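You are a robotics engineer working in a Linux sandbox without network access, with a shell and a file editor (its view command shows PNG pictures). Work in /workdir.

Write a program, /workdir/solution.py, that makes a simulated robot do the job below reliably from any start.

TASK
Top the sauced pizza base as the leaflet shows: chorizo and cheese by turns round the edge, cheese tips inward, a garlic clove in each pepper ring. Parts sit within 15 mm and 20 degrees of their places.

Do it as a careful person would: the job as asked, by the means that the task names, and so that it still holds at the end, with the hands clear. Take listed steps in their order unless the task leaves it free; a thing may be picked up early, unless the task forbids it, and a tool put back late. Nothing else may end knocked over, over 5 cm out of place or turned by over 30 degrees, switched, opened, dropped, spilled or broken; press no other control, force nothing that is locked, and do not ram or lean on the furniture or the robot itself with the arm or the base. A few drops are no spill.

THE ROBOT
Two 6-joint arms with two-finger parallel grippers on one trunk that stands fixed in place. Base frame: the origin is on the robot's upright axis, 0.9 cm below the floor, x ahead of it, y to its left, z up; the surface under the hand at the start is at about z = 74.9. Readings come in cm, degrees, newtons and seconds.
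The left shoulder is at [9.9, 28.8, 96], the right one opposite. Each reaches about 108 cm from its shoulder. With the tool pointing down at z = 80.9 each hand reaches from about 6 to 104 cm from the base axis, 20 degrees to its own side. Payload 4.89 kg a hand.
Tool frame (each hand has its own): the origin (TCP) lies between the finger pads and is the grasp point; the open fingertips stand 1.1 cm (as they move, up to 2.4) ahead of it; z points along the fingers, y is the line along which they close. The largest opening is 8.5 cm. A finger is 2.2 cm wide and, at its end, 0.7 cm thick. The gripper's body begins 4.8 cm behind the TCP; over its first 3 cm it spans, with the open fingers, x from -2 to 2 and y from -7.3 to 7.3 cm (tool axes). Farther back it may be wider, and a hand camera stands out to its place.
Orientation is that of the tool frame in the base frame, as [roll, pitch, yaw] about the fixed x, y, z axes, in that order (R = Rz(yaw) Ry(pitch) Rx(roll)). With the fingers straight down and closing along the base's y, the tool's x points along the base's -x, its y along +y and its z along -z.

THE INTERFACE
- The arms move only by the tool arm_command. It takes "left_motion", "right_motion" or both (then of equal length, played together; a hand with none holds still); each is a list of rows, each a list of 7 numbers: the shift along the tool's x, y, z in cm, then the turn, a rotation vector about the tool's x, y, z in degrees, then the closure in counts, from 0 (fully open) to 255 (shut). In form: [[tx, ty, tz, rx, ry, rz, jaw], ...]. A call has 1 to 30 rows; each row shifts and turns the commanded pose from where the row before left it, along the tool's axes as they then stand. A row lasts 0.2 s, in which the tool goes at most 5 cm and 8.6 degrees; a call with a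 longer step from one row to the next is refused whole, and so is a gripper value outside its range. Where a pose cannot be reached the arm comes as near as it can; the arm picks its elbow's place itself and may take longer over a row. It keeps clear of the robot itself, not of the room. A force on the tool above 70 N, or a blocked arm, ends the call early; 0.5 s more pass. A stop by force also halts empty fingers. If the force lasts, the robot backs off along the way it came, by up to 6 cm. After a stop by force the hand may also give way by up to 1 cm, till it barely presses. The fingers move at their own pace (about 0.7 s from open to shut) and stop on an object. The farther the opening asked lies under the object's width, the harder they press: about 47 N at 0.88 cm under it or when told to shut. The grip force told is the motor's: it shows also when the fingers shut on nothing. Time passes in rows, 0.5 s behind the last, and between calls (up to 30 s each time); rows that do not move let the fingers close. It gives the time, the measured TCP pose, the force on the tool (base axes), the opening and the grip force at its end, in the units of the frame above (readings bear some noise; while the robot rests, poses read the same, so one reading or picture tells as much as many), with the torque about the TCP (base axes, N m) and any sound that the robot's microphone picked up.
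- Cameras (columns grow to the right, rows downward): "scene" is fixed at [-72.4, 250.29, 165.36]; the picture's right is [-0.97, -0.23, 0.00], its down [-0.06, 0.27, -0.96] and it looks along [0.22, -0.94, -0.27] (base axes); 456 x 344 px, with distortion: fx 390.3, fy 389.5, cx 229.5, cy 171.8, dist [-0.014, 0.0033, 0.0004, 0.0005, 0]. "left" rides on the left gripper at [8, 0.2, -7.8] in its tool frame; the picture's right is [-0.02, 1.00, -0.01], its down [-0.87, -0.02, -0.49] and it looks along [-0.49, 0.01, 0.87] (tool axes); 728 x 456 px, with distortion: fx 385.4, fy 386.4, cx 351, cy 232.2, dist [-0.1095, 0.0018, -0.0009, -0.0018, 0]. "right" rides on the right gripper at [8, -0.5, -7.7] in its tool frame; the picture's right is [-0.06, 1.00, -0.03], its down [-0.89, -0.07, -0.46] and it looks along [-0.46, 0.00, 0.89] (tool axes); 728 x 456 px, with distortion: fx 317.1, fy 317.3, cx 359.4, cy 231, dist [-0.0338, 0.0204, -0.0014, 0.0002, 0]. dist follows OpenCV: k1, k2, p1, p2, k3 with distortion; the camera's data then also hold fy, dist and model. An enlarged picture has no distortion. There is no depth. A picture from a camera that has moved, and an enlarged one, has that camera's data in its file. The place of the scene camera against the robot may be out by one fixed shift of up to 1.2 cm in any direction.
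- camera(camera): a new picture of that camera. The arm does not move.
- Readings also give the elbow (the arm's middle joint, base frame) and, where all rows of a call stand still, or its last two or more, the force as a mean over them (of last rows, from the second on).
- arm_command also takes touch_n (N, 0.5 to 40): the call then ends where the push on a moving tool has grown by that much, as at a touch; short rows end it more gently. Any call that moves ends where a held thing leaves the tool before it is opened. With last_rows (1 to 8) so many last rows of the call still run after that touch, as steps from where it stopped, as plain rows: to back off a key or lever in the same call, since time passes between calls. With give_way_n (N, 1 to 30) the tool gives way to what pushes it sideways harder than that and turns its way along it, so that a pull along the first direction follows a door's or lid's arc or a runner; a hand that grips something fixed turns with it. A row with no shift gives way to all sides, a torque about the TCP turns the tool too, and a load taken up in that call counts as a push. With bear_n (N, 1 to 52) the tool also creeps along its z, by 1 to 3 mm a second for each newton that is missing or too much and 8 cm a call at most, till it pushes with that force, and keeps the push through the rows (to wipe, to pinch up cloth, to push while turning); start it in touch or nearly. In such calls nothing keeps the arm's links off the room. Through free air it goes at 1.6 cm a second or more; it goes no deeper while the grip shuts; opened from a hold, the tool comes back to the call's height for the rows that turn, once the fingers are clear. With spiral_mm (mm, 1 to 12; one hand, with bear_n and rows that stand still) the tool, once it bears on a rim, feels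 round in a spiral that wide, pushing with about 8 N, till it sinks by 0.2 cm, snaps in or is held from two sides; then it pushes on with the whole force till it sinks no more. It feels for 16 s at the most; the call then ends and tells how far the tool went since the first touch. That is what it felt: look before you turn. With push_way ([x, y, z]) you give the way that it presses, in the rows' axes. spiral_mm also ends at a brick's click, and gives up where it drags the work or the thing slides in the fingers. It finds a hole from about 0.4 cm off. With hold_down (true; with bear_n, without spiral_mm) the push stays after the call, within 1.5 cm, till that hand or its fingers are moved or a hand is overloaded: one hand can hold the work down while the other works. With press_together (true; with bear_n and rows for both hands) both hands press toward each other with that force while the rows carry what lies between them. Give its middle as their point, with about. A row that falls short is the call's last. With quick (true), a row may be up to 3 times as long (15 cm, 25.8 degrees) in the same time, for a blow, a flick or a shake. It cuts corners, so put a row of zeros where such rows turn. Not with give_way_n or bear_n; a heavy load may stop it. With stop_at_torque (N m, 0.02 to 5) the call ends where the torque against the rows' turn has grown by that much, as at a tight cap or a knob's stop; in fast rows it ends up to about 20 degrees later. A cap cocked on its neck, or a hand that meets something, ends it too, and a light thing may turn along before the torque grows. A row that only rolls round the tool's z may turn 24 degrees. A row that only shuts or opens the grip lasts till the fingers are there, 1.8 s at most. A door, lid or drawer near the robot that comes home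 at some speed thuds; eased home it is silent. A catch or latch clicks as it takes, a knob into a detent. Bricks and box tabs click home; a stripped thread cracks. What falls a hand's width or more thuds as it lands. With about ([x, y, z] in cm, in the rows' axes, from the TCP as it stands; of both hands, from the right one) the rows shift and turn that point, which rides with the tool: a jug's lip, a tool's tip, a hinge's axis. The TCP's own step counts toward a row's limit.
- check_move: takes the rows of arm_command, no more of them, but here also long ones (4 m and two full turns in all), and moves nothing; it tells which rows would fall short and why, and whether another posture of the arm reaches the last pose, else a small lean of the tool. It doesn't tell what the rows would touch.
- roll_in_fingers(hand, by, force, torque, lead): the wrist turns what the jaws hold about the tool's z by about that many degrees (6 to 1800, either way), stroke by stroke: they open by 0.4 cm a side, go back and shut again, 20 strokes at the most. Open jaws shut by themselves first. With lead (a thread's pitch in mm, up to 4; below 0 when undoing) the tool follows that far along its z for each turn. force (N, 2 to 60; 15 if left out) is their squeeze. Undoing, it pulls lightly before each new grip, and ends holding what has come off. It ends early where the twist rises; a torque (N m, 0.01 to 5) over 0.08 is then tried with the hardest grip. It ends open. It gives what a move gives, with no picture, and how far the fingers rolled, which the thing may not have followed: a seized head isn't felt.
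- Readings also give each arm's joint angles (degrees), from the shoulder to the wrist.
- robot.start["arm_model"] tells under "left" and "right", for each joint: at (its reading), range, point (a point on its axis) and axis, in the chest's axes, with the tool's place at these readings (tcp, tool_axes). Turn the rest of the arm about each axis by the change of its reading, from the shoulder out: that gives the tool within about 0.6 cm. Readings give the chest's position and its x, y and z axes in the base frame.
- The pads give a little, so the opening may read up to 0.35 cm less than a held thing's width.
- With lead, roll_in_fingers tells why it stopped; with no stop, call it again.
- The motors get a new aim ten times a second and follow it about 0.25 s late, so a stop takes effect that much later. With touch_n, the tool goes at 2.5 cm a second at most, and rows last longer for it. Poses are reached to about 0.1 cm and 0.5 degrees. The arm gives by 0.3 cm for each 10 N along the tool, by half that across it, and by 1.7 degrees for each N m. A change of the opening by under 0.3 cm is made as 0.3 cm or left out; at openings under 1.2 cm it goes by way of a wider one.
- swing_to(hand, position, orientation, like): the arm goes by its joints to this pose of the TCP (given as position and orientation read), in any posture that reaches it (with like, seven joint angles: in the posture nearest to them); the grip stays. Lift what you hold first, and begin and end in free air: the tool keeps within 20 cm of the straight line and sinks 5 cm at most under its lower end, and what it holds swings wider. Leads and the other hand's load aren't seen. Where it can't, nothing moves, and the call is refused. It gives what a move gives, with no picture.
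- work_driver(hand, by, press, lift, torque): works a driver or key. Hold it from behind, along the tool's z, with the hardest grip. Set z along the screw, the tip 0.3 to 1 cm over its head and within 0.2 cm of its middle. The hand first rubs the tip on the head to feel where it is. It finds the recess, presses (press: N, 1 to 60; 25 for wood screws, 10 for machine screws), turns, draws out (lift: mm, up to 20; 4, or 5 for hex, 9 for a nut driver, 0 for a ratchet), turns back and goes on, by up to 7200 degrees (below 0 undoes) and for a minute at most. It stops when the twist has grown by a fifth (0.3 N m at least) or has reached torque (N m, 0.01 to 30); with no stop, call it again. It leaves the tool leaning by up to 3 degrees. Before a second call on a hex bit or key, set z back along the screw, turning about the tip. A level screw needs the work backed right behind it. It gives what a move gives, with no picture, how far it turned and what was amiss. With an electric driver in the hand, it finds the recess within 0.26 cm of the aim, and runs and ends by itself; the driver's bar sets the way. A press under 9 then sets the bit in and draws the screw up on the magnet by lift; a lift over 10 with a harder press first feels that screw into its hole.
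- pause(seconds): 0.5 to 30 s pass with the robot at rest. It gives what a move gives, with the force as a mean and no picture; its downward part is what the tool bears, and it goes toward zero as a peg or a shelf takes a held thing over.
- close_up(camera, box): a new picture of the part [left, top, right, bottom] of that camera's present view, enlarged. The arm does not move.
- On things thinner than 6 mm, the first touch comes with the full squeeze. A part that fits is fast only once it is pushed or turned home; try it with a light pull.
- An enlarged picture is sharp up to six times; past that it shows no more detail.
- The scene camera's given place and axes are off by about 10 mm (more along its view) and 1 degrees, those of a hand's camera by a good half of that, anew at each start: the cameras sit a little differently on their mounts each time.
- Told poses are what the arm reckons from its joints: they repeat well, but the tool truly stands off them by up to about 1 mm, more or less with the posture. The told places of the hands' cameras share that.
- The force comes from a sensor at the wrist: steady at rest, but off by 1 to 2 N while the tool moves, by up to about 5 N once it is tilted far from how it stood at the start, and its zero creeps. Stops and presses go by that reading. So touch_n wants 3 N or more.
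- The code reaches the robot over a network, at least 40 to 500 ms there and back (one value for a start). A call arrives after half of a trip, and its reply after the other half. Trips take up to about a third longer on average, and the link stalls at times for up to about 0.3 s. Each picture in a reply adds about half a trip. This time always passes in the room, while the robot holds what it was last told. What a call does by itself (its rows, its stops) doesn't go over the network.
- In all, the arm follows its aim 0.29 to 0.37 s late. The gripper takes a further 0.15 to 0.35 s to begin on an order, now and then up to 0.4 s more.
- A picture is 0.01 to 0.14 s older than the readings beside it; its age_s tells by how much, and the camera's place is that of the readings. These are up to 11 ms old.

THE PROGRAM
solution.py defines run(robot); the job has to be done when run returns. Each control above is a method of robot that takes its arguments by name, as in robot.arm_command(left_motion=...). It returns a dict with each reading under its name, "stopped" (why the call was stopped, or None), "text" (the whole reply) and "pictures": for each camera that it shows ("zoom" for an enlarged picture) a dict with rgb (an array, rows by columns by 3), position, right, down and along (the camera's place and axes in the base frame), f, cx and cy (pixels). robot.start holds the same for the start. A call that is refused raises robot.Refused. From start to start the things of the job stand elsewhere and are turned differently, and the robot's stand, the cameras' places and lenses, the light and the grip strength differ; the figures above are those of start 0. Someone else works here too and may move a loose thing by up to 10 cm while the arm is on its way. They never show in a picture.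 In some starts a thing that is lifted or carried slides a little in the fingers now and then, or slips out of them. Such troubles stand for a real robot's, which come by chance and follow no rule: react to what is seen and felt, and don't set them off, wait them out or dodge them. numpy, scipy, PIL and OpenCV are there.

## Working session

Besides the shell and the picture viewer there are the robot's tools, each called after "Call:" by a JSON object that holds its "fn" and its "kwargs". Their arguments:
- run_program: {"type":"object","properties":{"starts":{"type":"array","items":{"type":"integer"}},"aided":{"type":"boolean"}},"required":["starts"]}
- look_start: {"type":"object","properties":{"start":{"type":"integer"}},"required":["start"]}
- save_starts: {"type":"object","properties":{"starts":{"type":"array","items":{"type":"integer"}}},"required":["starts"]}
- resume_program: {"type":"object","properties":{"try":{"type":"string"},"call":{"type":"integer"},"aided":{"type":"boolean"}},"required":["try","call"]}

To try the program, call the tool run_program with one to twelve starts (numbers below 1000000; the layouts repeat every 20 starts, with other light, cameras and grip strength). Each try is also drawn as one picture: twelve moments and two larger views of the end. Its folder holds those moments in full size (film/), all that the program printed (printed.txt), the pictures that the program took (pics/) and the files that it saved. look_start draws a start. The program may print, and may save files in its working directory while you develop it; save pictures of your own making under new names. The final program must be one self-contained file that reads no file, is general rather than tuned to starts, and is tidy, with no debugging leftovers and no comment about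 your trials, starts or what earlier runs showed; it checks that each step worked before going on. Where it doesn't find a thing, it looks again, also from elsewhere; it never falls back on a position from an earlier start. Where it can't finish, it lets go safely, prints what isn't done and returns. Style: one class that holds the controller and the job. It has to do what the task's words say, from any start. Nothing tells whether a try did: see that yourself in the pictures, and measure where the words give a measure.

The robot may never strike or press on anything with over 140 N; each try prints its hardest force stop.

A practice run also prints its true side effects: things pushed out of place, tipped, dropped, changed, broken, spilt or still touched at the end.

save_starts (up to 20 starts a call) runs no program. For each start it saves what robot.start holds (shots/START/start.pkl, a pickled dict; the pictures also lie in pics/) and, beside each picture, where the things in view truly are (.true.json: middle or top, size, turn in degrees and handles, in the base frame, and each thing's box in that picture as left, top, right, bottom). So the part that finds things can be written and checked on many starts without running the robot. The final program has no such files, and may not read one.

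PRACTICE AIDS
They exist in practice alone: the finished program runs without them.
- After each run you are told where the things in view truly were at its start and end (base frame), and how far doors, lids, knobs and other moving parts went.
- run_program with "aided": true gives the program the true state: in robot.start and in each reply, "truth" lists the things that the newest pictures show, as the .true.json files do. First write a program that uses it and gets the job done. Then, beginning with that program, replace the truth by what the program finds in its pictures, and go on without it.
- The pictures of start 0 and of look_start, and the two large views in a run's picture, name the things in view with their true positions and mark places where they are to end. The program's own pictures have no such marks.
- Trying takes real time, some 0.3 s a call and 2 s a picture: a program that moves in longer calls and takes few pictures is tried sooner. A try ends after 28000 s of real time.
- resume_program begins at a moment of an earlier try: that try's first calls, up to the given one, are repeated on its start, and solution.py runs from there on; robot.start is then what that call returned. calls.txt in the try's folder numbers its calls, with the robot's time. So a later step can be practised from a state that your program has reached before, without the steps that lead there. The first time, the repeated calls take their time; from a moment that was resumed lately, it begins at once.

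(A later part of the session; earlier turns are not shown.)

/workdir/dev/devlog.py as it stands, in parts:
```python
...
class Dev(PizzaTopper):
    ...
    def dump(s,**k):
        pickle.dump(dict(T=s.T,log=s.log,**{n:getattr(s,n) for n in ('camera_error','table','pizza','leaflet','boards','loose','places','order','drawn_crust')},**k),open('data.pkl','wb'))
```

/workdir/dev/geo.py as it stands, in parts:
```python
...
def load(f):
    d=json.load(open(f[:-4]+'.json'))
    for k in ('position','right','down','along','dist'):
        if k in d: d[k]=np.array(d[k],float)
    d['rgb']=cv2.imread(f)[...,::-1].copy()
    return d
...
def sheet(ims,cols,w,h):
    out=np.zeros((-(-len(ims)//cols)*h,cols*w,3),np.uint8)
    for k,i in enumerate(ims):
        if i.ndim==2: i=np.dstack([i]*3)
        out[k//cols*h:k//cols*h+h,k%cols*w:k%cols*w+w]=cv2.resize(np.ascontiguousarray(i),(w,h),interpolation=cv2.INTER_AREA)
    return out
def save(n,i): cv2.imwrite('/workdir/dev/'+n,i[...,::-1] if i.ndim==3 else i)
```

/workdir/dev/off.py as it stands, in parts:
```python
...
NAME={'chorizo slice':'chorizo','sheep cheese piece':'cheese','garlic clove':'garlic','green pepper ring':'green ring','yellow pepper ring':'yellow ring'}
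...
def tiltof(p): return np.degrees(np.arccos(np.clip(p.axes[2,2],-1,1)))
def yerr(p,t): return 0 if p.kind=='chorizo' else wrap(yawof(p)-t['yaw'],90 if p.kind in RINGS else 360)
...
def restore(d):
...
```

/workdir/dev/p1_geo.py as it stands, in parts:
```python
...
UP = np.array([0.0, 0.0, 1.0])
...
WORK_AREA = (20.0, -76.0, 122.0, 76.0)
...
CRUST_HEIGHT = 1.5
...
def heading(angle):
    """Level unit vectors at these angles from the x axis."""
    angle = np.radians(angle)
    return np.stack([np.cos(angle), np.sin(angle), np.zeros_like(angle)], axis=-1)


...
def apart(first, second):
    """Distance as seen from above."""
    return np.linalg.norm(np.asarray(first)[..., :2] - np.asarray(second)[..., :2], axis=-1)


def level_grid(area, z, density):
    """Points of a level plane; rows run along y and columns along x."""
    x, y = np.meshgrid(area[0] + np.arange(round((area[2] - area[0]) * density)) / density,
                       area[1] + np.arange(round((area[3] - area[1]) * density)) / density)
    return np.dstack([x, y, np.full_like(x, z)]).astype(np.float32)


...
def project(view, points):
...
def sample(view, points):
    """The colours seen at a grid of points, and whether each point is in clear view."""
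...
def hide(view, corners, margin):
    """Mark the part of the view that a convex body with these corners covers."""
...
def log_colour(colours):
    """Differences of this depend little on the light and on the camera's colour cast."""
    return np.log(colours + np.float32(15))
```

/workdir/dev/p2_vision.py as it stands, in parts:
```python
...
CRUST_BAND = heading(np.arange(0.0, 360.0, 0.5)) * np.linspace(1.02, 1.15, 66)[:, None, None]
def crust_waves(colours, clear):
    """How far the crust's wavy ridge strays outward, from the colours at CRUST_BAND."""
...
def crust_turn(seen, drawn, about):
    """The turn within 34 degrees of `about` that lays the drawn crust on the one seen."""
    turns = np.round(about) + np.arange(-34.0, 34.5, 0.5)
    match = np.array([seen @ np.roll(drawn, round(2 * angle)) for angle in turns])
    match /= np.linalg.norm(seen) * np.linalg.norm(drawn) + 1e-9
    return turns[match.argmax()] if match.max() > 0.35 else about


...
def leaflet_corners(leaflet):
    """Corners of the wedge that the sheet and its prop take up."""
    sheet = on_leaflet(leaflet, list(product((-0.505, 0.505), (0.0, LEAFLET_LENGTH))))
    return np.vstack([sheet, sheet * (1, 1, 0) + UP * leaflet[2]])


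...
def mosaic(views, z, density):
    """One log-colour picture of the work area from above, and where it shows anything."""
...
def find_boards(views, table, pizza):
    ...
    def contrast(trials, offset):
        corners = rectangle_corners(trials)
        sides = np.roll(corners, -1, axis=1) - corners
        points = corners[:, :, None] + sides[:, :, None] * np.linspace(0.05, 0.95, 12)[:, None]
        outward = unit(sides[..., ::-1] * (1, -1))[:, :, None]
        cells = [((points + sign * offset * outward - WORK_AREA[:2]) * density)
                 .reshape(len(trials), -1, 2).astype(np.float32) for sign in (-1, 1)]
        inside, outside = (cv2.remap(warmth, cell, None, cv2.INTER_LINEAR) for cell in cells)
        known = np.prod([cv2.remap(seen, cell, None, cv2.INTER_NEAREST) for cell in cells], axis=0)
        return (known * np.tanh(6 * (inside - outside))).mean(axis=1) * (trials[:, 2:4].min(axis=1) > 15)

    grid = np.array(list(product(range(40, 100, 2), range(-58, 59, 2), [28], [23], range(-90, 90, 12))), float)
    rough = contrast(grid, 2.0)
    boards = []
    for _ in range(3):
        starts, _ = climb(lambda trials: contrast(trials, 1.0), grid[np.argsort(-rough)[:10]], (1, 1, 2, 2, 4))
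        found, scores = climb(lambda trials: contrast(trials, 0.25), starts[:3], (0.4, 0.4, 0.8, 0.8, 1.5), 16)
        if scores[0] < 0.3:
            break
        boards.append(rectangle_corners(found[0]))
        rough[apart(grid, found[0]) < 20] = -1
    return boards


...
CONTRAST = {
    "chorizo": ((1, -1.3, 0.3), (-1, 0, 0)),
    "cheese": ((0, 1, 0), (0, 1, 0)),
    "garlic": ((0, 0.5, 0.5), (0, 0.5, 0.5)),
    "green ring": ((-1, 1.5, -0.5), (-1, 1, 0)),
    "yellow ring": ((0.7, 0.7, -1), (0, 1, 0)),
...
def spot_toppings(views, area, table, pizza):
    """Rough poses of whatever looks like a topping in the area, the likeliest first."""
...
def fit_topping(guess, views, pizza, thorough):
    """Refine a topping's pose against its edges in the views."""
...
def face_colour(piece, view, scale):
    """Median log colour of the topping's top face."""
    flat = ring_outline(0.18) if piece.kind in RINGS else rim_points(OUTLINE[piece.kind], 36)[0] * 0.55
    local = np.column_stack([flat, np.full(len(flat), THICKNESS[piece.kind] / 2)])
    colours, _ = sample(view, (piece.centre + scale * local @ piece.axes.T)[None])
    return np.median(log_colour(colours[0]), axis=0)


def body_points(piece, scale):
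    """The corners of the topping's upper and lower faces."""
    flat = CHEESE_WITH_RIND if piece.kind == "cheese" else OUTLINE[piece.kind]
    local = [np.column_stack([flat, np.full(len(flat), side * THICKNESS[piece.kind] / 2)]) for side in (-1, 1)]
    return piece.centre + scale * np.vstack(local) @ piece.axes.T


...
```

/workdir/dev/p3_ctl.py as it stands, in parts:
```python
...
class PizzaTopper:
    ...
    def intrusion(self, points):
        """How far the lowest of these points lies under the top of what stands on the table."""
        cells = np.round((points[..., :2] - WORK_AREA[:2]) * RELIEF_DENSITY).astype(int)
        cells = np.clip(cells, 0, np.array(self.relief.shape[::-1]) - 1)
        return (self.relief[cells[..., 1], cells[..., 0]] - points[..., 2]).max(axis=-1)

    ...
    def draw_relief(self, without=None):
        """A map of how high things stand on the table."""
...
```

```bash
cd /workdir/dev
cat > t6.py <<'EOF'
from off import *
from multiprocessing import Pool
def one(d):
    s=restore(d); out=''
    views=[s.view(l) for l in s.log if l['tag']=='pizza'][-2:]
    ridge = s.pizza.centre + UP * CRUST_HEIGHT * s.pizza.scale + 13*s.pizza.scale * CRUST_BAND
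    waves = sum(crust_waves(*sample(view, ridge)) for view in views)
    a=np.arange(-180,180,.5); m=np.array([waves@np.roll(s.drawn_crust,round(2*x)) for x in a])/np.linalg.norm(waves)/np.linalg.norm(s.drawn_crust)
    pk=[i for i in np.argsort(-m) if m[i]>=m[i-1] and m[i]>=m[(i+1)%720]][:5]
    out+=f"{d[-8:]} leaf {s.leaflet[3]:.0f} k {s.pizza.scale:.3f} true {[t['yaw']+90 for t in s.T if 'pizza' in t['name']]} {[(float(a[i]),round(float(m[i]),2)) for i in pk]} boards {len(s.boards)}"
    views=[s.view(l) for l in s.log if l['tag']=='survey']
    for v in views: hide(v,leaflet_corners(s.leaflet),.3)
    sp=spot_toppings(views[:12],WORK_AREA,s.table,s.pizza)
    pickle.dump(sp,open(d+'/sp12.pkl','wb'))
    return out
cv2.setNumThreads(1)
with Pool(2) as p:
    for o in p.imap(one,sorted(glob.glob('/workdir/runs/00[78]_*'))): print(o)
s=restore('/workdir/runs/008_start108')
for t in s.T[-5:]: print(t)
EOF
time OMP_NUM_THREADS=1 python3 t6.py
```

```text
7_start5 leaf 2 k 1.027 true [12.0] [(12.0, 0.92), (153.0, 0.89), (-129.0, 0.85), (-66.0, 0.75), (90.0, 0.72)] boards 2
7_start6 leaf 3 k 0.996 true [-8.0] [(-7.5, 0.95), (-148.5, 0.9), (133.5, 0.88), (70.5, 0.76), (-85.5, 0.73)] boards 3
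start101 leaf 3 k 0.992 true [] [(-23.0, 0.95), (118.0, 0.9), (-164.0, 0.9), (-101.0, 0.76), (55.0, 0.74)] boards 2
start107 leaf 4 k 0.976 true [23.0] [(23.5, 0.95), (164.5, 0.9), (-117.5, 0.9), (101.5, 0.75), (-54.5, 0.75)] boards 2
start108 leaf -3 k 0.969 true [-40.0] [(-39.5, 0.96), (101.5, 0.91), (179.5, 0.9), (-117.5, 0.76), (38.5, 0.74)] boards 2
start109 leaf -6 k 1.033 true [2.0] [(2.5, 0.93), (143.5, 0.88), (-138.5, 0.86), (-75.5, 0.75), (80.5, 0.72)] boards 2
start110 leaf -2 k 1.017 true [-28.0] [(-28.0, 0.93), (113.0, 0.88), (-169.0, 0.87), (-106.0, 0.74), (50.0, 0.73)] boards 2
start111 leaf -5 k 0.970 true [18.0] [(18.0, 0.93), (159.0, 0.89), (-123.5, 0.86), (-60.0, 0.75), (95.5, 0.71)] boards 2
start112 leaf 8 k 1.005 true [] [(-15.5, 0.95), (125.5, 0.89), (-156.5, 0.89), (-93.5, 0.75), (62.5, 0.74)] boards 2
start114 leaf -0 k 0.923 true [37.0] [(36.5, 0.96), (177.5, 0.91), (-104.5, 0.89), (-41.5, 0.77), (114.5, 0.73)] boards 2
start115 leaf 2 k 0.995 true [-25.0] [(-25.0, 0.96), (-166.0, 0.9), (116.0, 0.9), (53.0, 0.75), (-103.0, 0.74)] boards 3
start116 leaf 6 k 0.908 true [26.0] [(26.5, 0.92), (167.5, 0.9), (-114.5, 0.86), (-51.5, 0.77), (104.5, 0.7)] boards 2
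start118 leaf -3 k 1.021 true [17.0] [(17.0, 0.94), (158.0, 0.9), (-124.0, 0.88), (-61.0, 0.76), (95.0, 0.72)] boards 2
start119 leaf -2 k 0.906 true [15.0] [(15.5, 0.93), (-125.5, 0.88), (156.5, 0.87), (93.5, 0.74), (-62.5, 0.72)] boards 2
{'name': 'maple topping board', 'centre': [73.9, 31.1, 75.0], 'size': [22.5, 27.9, 1.2], 'yaw': -96.0, 'tilt': 0, 'foot_top_z': [74.4, 75.6], 'seen': 19}
{'name': 'walnut topping board', 'centre': [68.7, -30.9, 75.0], 'size': [22.5, 27.9, 1.2], 'yaw': -94.0, 'tilt': 0, 'foot_top_z': [74.4, 75.6], 'seen': 20}
{'name': 'garlic clove', 'centre': [91.6, 30.8, 74.9], 'size': [2.5, 1.4, 1.2], 'yaw': 37.0, 'tilt': 0, 'foot_top_z': [74.4, 75.5], 'seen': 20}
{'name': 'sauced pizza base', 'centre': [70.8, 2.4, 76.0], 'size': [29.1, 29.1, 3.2], 'yaw': -130.0, 'tilt': 0, 'foot_top_z': [74.4, 77.6], 'seen': 22}
{'name': 'leaflet', 'centre': [99.1, 1.4, 88.3], 'size': [44.0, 20.2, 27.8], 'yaw': -93.0, 'tilt': 0, 'foot_top_z': [74.4, 102.2], 'seen': 22}
real	0m32.860s
user	1m3.415s
sys	0m0.849s
```

```bash
cd /workdir/dev; sed -i 's/within 34 degrees/within 68 degrees/; s/np.arange(-34.0, 34.5, 0.5)/np.arange(-68.0, 68.5, 0.5)/' p2_vision.py
cat >> off.py <<'EOF'
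def pieces(s): return [t for t in s.T if t['name'] in NAME]
def alltruth(s,d):
    "add pieces known from the saved start of the same layout"
    n=int(d.split('start')[-1])%20
    for f in glob.glob(f'/workdir/shots/{n}/pics/*.true.json'):
        J=json.load(open(f)); J=J if isinstance(J,list) else J.get('things',J)
        base=min(t['foot_top_z'][0] for t in J if t['tilt']==0) if J else 0
        for t in J:
            if not any(u['name']==t['name'] and apart(u['centre'],t['centre'])<1.5 for u in s.T): s.T.append(dict(t,other=True))
from multiprocessing import Pool
cv2.setNumThreads(1)
def pmap(f,ds):
    with Pool(2) as p: return p.map(f,ds,1)
RUNS=sorted(glob.glob('/workdir/runs/00[78]_*'))
EOF
cat > t7.py <<'EOF'
from off import *
def one(d):
    s=restore(d); alltruth(s,d)
    views=[s.view(l) for l in s.log[:12]]
    for v in views: hide(v,leaflet_corners(s.leaflet),.3)
    B=[(t['centre'][:2],t['size'],round(t['size'][1]/s.pizza.scale,1)) for t in s.T if 'board' in t['name']]
    mine=[(b.mean(0).round(1).tolist(),np.linalg.norm(np.diff(b[:3],axis=0),axis=1).round(1).tolist()) for b in s.boards]
    pic,seen=mosaic(views,s.table+1.2,4)
    im=np.clip(np.exp(pic)-15,0,255).astype(np.uint8)
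    for b in s.boards: cv2.polylines(im,[((b-WORK_AREA[:2])*4).astype(np.int32)],True,(0,0,255),1)
    return f'{d[-4:]} {len(pieces(s))} k={s.pizza.scale:.2f} {B} | {mine}',im
R=pmap(one,RUNS)
for r in R: print(r[0])
save('t.png',sheet([R[i][1] for i in (1,2,5,10,11,12)],3,408,608))
EOF
OMP_NUM_THREADS=1 python3 t7.py
```

```text
art5 20 k=1.03 [] | [([69.9, 29.2], [29.7, 23.6]), ([72.2, -29.7], [29.6, 23.5])]
art6 19 k=1.00 [([76.5, 25.2], [23.8, 28.2, 1.2], np.float64(28.3)), ([79.2, -34.5], [23.8, 28.2, 1.2], np.float64(28.3))] | [([76.4, 25.3], [28.3, 24.1]), ([79.0, -34.3], [28.2, 23.7]), ([51.6, -57.6], [26.1, 24.6])]
t101 20 k=0.99 [] | [([76.9, 25.4], [29.4, 22.1]), ([79.3, -34.7], [29.3, 21.9])]
t107 20 k=0.98 [([60.5, -37.8], [23.0, 29.1, 1.2], np.float64(29.8)), ([59.9, 31.1], [23.0, 29.1, 1.2], np.float64(29.8))] | [([59.9, 31.1], [29.2, 23.0]), ([60.4, -37.6], [29.1, 23.0])]
t108 20 k=0.97 [([73.9, 31.1], [22.5, 27.9, 1.2], np.float64(28.8)), ([68.7, -30.9], [22.5, 27.9, 1.2], np.float64(28.8))] | [([73.7, 31.1], [28.0, 22.6]), ([68.7, -30.8], [28.0, 22.5])]
t109 19 k=1.03 [([64.4, -35.6], [22.9, 29.0, 1.3], np.float64(28.1)), ([79.6, 26.8], [22.9, 29.0, 1.3], np.float64(28.1))] | [([79.4, 26.7], [29.1, 23.0]), ([64.3, -35.5], [29.2, 23.0])]
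t110 20 k=1.02 [([77.9, 18.7], [20.9, 25.9, 1.1], np.float64(25.5)), ([76.5, -40.4], [20.9, 25.9, 1.1], np.float64(25.5))] | [([77.8, 18.8], [26.0, 21.2]), ([76.4, -40.2], [25.8, 20.9])]
t111 19 k=0.97 [([59.1, -36.6], [21.9, 28.0, 1.2], np.float64(28.9))] | [([73.4, 23.2], [28.2, 22.3]), ([59.0, -36.4], [28.0, 21.9])]
t112 18 k=1.01 [] | [([70.4, 35.7], [27.5, 21.0]), ([75.5, -24.6], [27.4, 20.9])]
t114 20 k=0.92 [([75.2, -39.6], [21.6, 27.2, 1.2], np.float64(29.5))] | [([72.8, 20.5], [27.3, 21.9]), ([75.1, -39.5], [27.2, 21.6])]
t115 20 k=0.99 [] | [([77.5, 29.7], [27.2, 21.0]), ([78.7, -28.7], [27.1, 20.8]), ([51.7, -52.5], [29.4, 22.5])]
t116 20 k=0.91 [([75.3, -18.1], [22.8, 30.2, 1.1], np.float64(33.3))] | [([72.3, 38.3], [30.3, 23.0]), ([75.2, -18.1], [30.1, 22.9])]
t118 20 k=1.02 [([65.8, -27.7], [22.8, 28.7, 1.1], np.float64(28.1)), ([67.4, 32.8], [22.8, 28.7, 1.1], np.float64(28.1))] | [([67.4, 32.8], [28.7, 22.9]), ([65.7, -27.6], [28.6, 22.8])]
t119 20 k=0.91 [([77.2, -25.8], [23.3, 26.6, 1.2], np.float64(29.4))] | [([79.9, 32.2], [26.6, 23.3]), ([77.0, -25.8], [26.5, 23.4])]
```

View /workdir/dev/t.png

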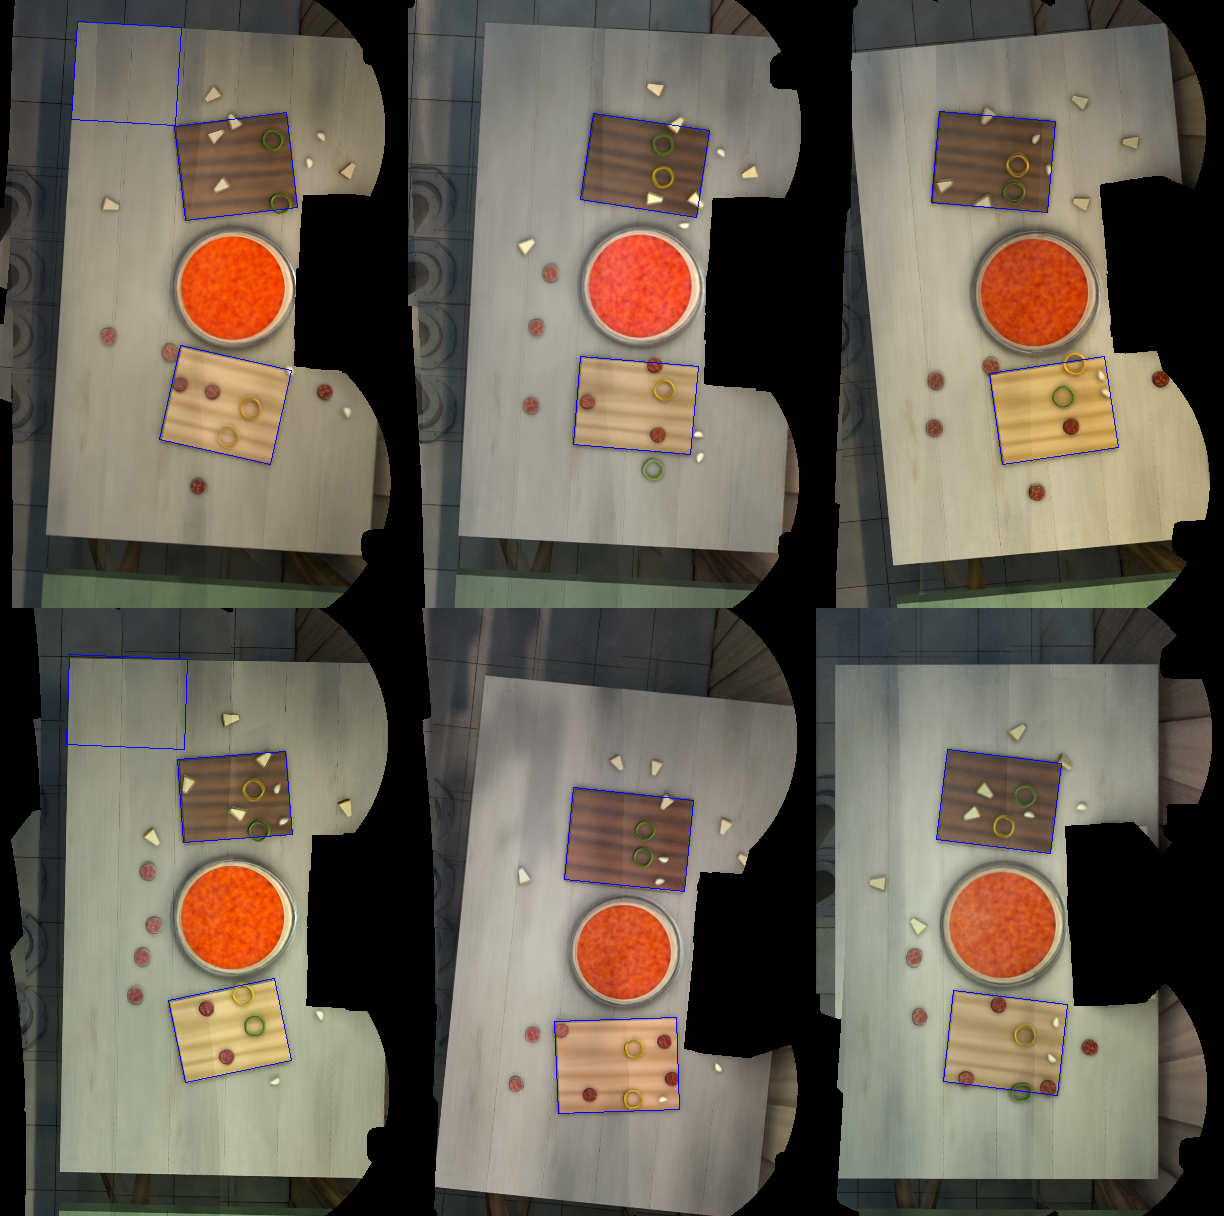

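```bash
cd /workdir/dev; python3 - <<'EOF'
s=open('p2_vision.py').read()
s=s.replace('''        return (known * np.tanh(6 * (inside - outside))).mean(axis=1) * (trials[:, 2:4].min(axis=1) > 15)
''','''        by_side = np.sort((known * np.tanh(6 * (inside - outside))).reshape(len(trials), 4, -1).mean(axis=2))
        return by_side @ (0.25, 0.45, 0.15, 0.15) * (trials[:, 2:4].min(axis=1) > 15)
''')
s=s.replace('''    boards = []
    for _ in range(3):''','''    boards = []
    for _ in range(2):''').replace("        if scores[0] < 0.3:\n            break\n        boards","        if scores[0] < 0.25:\n            break\n        boards")
open('p2_vision.py','w').write(s)
EOF
cat > t8.py <<'EOF'
from off import *
def best_views(views,p,n=3):
    ring=p+3*heading(np.arange(0.,360,45))[None]
    ok=[v for v in views if sample(v,ring)[1].all()]
    return sorted(ok,key=lambda v:np.linalg.norm(v.eye-p))[:n]
def one(d):
    s=restore(d); alltruth(s,d)
    views=[s.view(l) for l in s.log[:12]]
    for v in views: hide(v,leaflet_corners(s.leaflet),.3)
    sp=pickle.load(open(d+'/sp12.pkl','rb')); out=[]
    grid=level_grid((40,-55,100,55),s.table,.5); s.loose=[]; s.relief=s.draw_relief()
    bare=np.array([[s.intrusion(p[None]+2*heading(np.arange(0.,360,90)))<.1 for p in r] for r in grid])
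    for v in views:
        c,cl=sample(v,grid); v.grey=np.median(log_colour(c)[cl&bare],axis=0)
    for p in sp:
        if p.score<.3: break
        vs=best_views(views,p.centre)
        if not vs: continue
        t=min(pieces(s),key=lambda t:apart(t['centre'],p.centre)); dist=apart(t['centre'],p.centre)
        lab='T' if dist<.8 and NAME[t['name']]==p.kind else 'x'+NAME[t['name']][:3] if dist<4 else 'F'
        f=fit_topping(p,vs,s.pizza,False)
        col=np.median([face_colour(f,v,s.pizza.scale)-v.grey for v in vs],axis=0)
        out.append((d[-3:],p.kind,lab,p.score,f.score,col,p.centre,len(vs)))
    miss=[(t['name'],t['centre']) for t in pieces(s) if not any(o[2]=='T' and apart(o[6],t['centre'])<.8 for o in out)]
    return out,miss,[(v.hand,v.grey) for v in views]
R=pmap(one,RUNS); pickle.dump(R,open('cand.pkl','wb'))
for d,r in zip(RUNS,R): print(d[-3:],len(r[0]),r[1])
for h,g in R[3][2]: print(h,g[0]-g[1],g[1]-g[2],g[1])
A=sum((r[0] for r in R),[])
for k in CONTRAST:
    for lab in sorted({a[2] for a in A if a[1]==k}):
        X=np.array([[a[3],a[4],a[5][0]-a[5][1],a[5][1]-a[5][2],a[5][1]] for a in A if a[1]==k and a[2]==lab])
        print(k,lab,len(X),*[np.percentile(X[:,i],[0,50,100]) for i in range(5)])
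EOF
time OMP_NUM_THREADS=1 python3 t8.py
```

```text
rt5 403 [('garlic clove', [87.1, 18.6, 74.0])]
rt6 342 []
101 382 [('garlic clove', [91.6, 37.4, 74.3])]
107 353 []
108 382 []
109 388 []
110 425 []
111 344 []
112 415 []
114 394 []
115 469 [('garlic clove', [100.3, 25.6, 74.1])]
116 399 [('sheep cheese piece', [104.4, -13.0, 74.0])]
118 382 [('sheep cheese piece', [82.2, -37.4, 74.5])]
119 471 [('garlic clove', [95.2, -13.4, 75.3])]
left 0.07066393 0.10145283 5.0995092
left 0.0716877 0.10363579 5.0640187
left 0.07350731 0.12041283 5.009182
left 0.06891441 0.08632183 5.0230064
left 0.0645318 0.085999966 4.981008
left 0.065237045 0.07848263 5.1322994
right -0.060975075 0.1712799 5.220804
right -0.06227827 0.15716743 5.121217
right -0.05916691 0.1795516 5.194345
right -0.057480335 0.19991064 5.091639
right -0.05513239 0.18993044 5.142023
right -0.06098175 0.14653921 5.120528
chorizo F 4 [0.38 0.41 0.51] [0.18 0.26 0.35] [-0.14 -0.03  0.16] [0.06 0.09 0.12] [-1.37 -1.09 -0.81]
chorizo T 84 [0.49 0.73 0.84] [0.54 0.74 0.82] [0.18 0.63 0.95] [-0.2   0.01  0.61] [-1.38 -0.91 -0.05]
chorizo xche 1 [0.32 0.32 0.32] [0.38 0.38 0.38] [0.26 0.26 0.26] [0.17 0.17 0.17] [-0.77 -0.77 -0.77]
chorizo xgre 30 [0.31 0.64 0.78] [0.23 0.59 0.66] [-0.01  0.19  0.26] [-0.01  0.13  0.38] [-0.84 -0.29  0.05]
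chorizo xyel 24 [0.35 0.53 0.65] [0.56 0.62 0.74] [0.04 0.22 0.28] [-0.02  0.16  0.38] [-1.01 -0.72  0.01]
cheese F 1637 [0.3  0.32 0.52] [0.09 0.32 0.55] [-0.23  0.    1.14] [-0.25  0.02  1.88] [-1.58 -0.44  0.3 ]
cheese T 82 [0.48 0.71 0.82] [0.4  0.76 0.82] [-0.08  0.02  0.07] [-0.06  0.15  0.23] [-0.04  0.21  0.48]
cheese xche 20 [0.3  0.33 0.36] [0.23 0.32 0.38] [-0.01  0.01  0.28] [-0.02  0.03  0.35] [-0.77 -0.2  -0.06]
cheese xcho 83 [0.3  0.34 0.47] [0.21 0.31 0.43] [-0.    0.15  0.24] [-0.01  0.18  0.45] [-0.4  -0.06  0.2 ]
cheese xgar 44 [0.3  0.33 0.41] [0.25 0.32 0.42] [-0.05  0.1   0.28] [-0.03  0.07  0.32] [-0.82  0.01  0.48]
cheese xgre 43 [0.3  0.36 0.44] [0.28 0.33 0.44] [-0.09  0.16  0.25] [0.   0.14 0.4 ] [-0.96 -0.18  0.11]
cheese xyel 51 [0.3  0.34 0.48] [0.26 0.31 0.45] [0.03 0.23 0.31] [0.03 0.21 0.66] [-0.91 -0.69  0.01]
garlic F 2830 [0.3  0.34 0.86] [0.11 0.32 0.8 ] [-0.24 -0.    1.13] [-0.25  0.    1.76] [-1.82 -0.47  0.52]
garlic T 48 [0.45 0.7  0.86] [0.54 0.71 0.81] [-0.09  0.02  0.07] [-0.12  0.05  0.11] [0.03 0.25 0.55]
garlic xche 179 [0.3  0.51 0.61] [0.26 0.44 0.52] [-0.08  0.03  0.27] [-0.05  0.14  0.36] [-0.79  0.19  0.47]
garlic xcho 116 [0.3  0.36 0.55] [0.22 0.32 0.46] [-0.    0.16  0.82] [-0.18  0.17  0.51] [-1.03 -0.08  0.22]
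garlic xgar 23 [0.3  0.33 0.44] [0.24 0.27 0.36] [0.03 0.2  0.28] [0.03 0.2  0.32] [-0.71 -0.06  0.17]
garlic xgre 75 [0.3  0.37 0.59] [0.23 0.34 0.53] [-0.03  0.14  0.27] [-0.02  0.15  0.39] [-0.89 -0.2   0.23]
garlic xyel 64 [0.3  0.35 0.59] [0.24 0.36 0.52] [0.   0.2  0.31] [-0.01  0.2   0.83] [-1.05 -0.44  0.17]
green ring F 1 [0.34 0.34 0.34] [0.66 0.66 0.66] [0.17 0.17 0.17] [0.52 0.52 0.52] [0.08 0.08 0.08]
green ring T 28 [0.35 0.65 0.72] [0.54 0.64 0.71] [-0.32 -0.21 -0.09] [0.52 0.64 1.14] [-0.82 -0.38 -0.02]
green ring xyel 27 [0.45 0.59 0.68] [0.6  0.66 0.73] [0.05 0.18 0.25] [0.42 0.85 1.56] [-0.44 -0.14  0.2 ]
yellow ring F 1 [0.67 0.67 0.67] [0.72 0.72 0.72] [0.16 0.16 0.16] [0.51 0.51 0.51] [0.1 0.1 0.1]
yellow ring T 27 [0.57 0.7  0.8 ] [0.59 0.67 0.74] [0.06 0.18 0.26] [0.43 0.81 1.66] [-0.4  -0.15  0.18]
yellow ring xgre 27 [0.39 0.54 0.66] [0.57 0.64 0.74] [-0.25 -0.19 -0.08] [0.38 0.56 0.97] [-0.69 -0.12  0.12]
real	4m7.216s
user	8m7.720s
sys	0m0.383s
```

```bash
cd /workdir/dev; cat >> off.py <<'EOF'
def near(s,t): return [s.view(l) for l in s.log if l['tag']=='near' and apart(l['P'],t['centre'])<.1]
def draw(v,p,k,r=4.,col=(0,0,255),im=None):
    im=v.rgb.copy() if im is None else im
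    b=body_points(p,k); n=len(b)//2
    for part in ([b[:n],b[n:]] if p.kind!='garlic' else [(b[:n]+b[n:])/2]): cv2.polylines(im,[(project(v,part)*16).astype(np.int32)],True,col,1,cv2.LINE_AA,4)
    c=project(v,p.centre); h=int(r*v.focal[0]/np.linalg.norm(v.eye-p.centre))
    return cv2.getRectSubPix(im,(2*h,2*h),tuple(map(float,c)))
EOF
cat > t9.py <<'EOF'
from off import *
def one(d):
    s=restore(d); sp=pickle.load(open(d+'/sp12.pkl','rb')); out=[]
    for t in pieces(s):
        vs=near(s,t); k=NAME[t['name']]
        if len(vs)<2: print('noviews',d[-3:],t); continue
        c=[p for p in sp if p.kind==k and apart(p.centre,t['centre'])<1.5]
        g=c[0] if c else SimpleNamespace(kind=k,centre=np.array(t['centre'])+(.5,.3,0),axes=np.eye(3))
        t0=time.time(); f=fit_topping(g,vs,s.pizza,True); dt=time.time()-t0
        out.append((d[-3:],t,f,[draw(v,f,s.pizza.scale,3.5) for v in vs],dt))
    return out
A=sum(pmap(one,RUNS),[]); bad=[]
for k in CONTRAST:
    X=np.array([[apart(f.centre,t['centre']),f.centre[2]-t['centre'][2],yerr(f,t),tiltof(f)-t['tilt'],f.score,dt] for d,t,f,_,dt in A if f.kind==k])
    print(k,len(X),*[np.percentile(X[:,i],[0,5,50,95,100]) for i in range(5)],X[:,5].mean())
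for d,t,f,ims,_ in A:
    if apart(f.centre,t['centre'])>.3 or abs(f.centre[2]-t['centre'][2])>.3 or abs(yerr(f,t))>12 or abs(tiltof(f)-t['tilt'])>8 or f.face or t['tilt']>5:
        print(len(bad)//2,d,f.kind,t['centre'],f.centre-t['centre'],'yaw %.0f tilt %.0f/%.0f score %.2f face %d'%(yerr(f,t),tiltof(f),t['tilt'],f.score,f.face)); bad+=ims
save('t.png',sheet(bad[:64],8,180,180))
EOF
time OMP_NUM_THREADS=1 python3 t9.py
```

```text
chorizo 84 [0.01 0.02 0.09 0.18 0.25] [-0.15 -0.08  0.    0.07  0.15] [0. 0. 0. 0. 0.] [-8.88  0.46  1.95  5.9   7.58] [0.61 0.64 0.71 0.75 0.76] 0.12847947506677537
cheese 84 [0.01 0.03 0.07 0.16 0.22] [-0.43 -0.11 -0.01  0.06  0.22] [-2.74 -0.65 -0.03  0.53  4.32] [-25.46   0.04   0.65   2.48   4.12] [0.38 0.67 0.76 0.82 0.84] 0.18458894888559976
garlic 51 [0.02 0.03 0.1  0.19 0.26] [-0.15 -0.03  0.11  0.22  0.27] [-4.13 -1.79  0.2   2.78  4.71] [-168.    0.    0.    0.    0.] [0.43 0.46 0.59 0.76 0.79] 0.2325128620746089
green ring 28 [0.01 0.03 0.09 0.16 0.17] [-0.21 -0.19 -0.06  0.02  0.04] [-3.31 -1.28  0.31  2.8   2.89] [1.64 1.92 2.96 4.16 4.6 ] [0.5  0.51 0.54 0.57 0.59] 0.25739043951034546
yellow ring 27 [0.   0.02 0.14 0.35 0.41] [-0.59 -0.58 -0.06  0.05  0.06] [-2.42 -2.09  0.05  2.04  2.17] [ 0.13  0.63  2.3   3.52 13.49] [0.49 0.52 0.57 0.61 0.62] 0.2577486038208008
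0 rt5 chorizo [85.8, 40.9, 74.6] [-0.05 -0.06  0.04] yaw 0 tilt 32/30 score 0.66 face 0
1 rt6 yellow ring [82.2, 25.9, 75.8] [ 0.29  0.22 -0.55] yaw 2 tilt 1/0 score 0.53 face 0
2 101 garlic [92.9, 38.2, 74.2] [0.02 0.1  0.27] yaw -4 tilt 0/168 score 0.61 face 1
3 101 yellow ring [83.6, 21.4, 75.4] [ 0.12  0.23 -0.54] yaw 1 tilt 0/0 score 0.52 face 0
4 107 cheese [76.7, -40.5, 74.7] [ 0.09 -0.02  0.22] yaw 4 tilt 19/44 score 0.40 face 0
5 107 green ring [61.2, 45.6, 74.8] [ 0.01  0.08 -0.09] yaw 0 tilt 16/14 score 0.52 face 0
6 108 yellow ring [73.5, -29.1, 76.0] [ 0.21  0.09 -0.51] yaw -2 tilt 2/0 score 0.53 face 0
7 110 cheese [67.1, -52.0, 75.8] [ 0.12  0.19 -0.3 ] yaw -3 tilt 18/39 score 0.52 face 0
8 110 yellow ring [77.8, -38.6, 76.4] [ 0.29  0.06 -0.55] yaw -1 tilt 1/0 score 0.53 face 0
9 111 chorizo [68.0, 11.6, 74.4] [-0.01  0.18 -0.08] yaw 0 tilt 12/21 score 0.66 face 0
10 112 chorizo [80.5, 24.0, 75.5] [ 0.05 -0.01  0.15] yaw 0 tilt 24/23 score 0.65 face 0
11 114 cheese [71.6, -51.9, 75.8] [-0.04  0.12 -0.05] yaw -0 tilt 26/27 score 0.78 face 0
12 114 yellow ring [78.0, -31.1, 76.2] [ 0.21 -0.01 -0.48] yaw -1 tilt 1/0 score 0.55 face 0
13 114 yellow ring [81.0, -43.7, 76.2] [ 0.14 -0.02 -0.58] yaw -2 tilt 13/0 score 0.49 face 0
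14 115 yellow ring [80.3, 20.7, 75.3] [ 0.31  0.13 -0.49] yaw 1 tilt 1/0 score 0.52 face 0
15 116 yellow ring [75.8, 46.5, 75.2] [ 0.29  0.29 -0.59] yaw 1 tilt 2/0 score 0.59 face 0
16 118 cheese [82.2, -37.4, 74.5] [-0.03  0.19 -0.43] yaw 4 tilt 27/48 score 0.38 face 0
17 118 green ring [71.0, 44.9, 75.0] [ 0.05  0.06 -0.05] yaw 3 tilt 28/25 score 0.53 face 0
18 118 yellow ring [66.7, -21.6, 75.0] [ 0.29  0.05 -0.57] yaw 1 tilt 1/0 score 0.54 face 0
19 118 yellow ring [71.9, 30.8, 75.0] [ 0.2   0.17 -0.47] yaw -0 tilt 1/0 score 0.52 face 0
real	0m31.134s
user	0m59.306s
sys	0m0.850s
```

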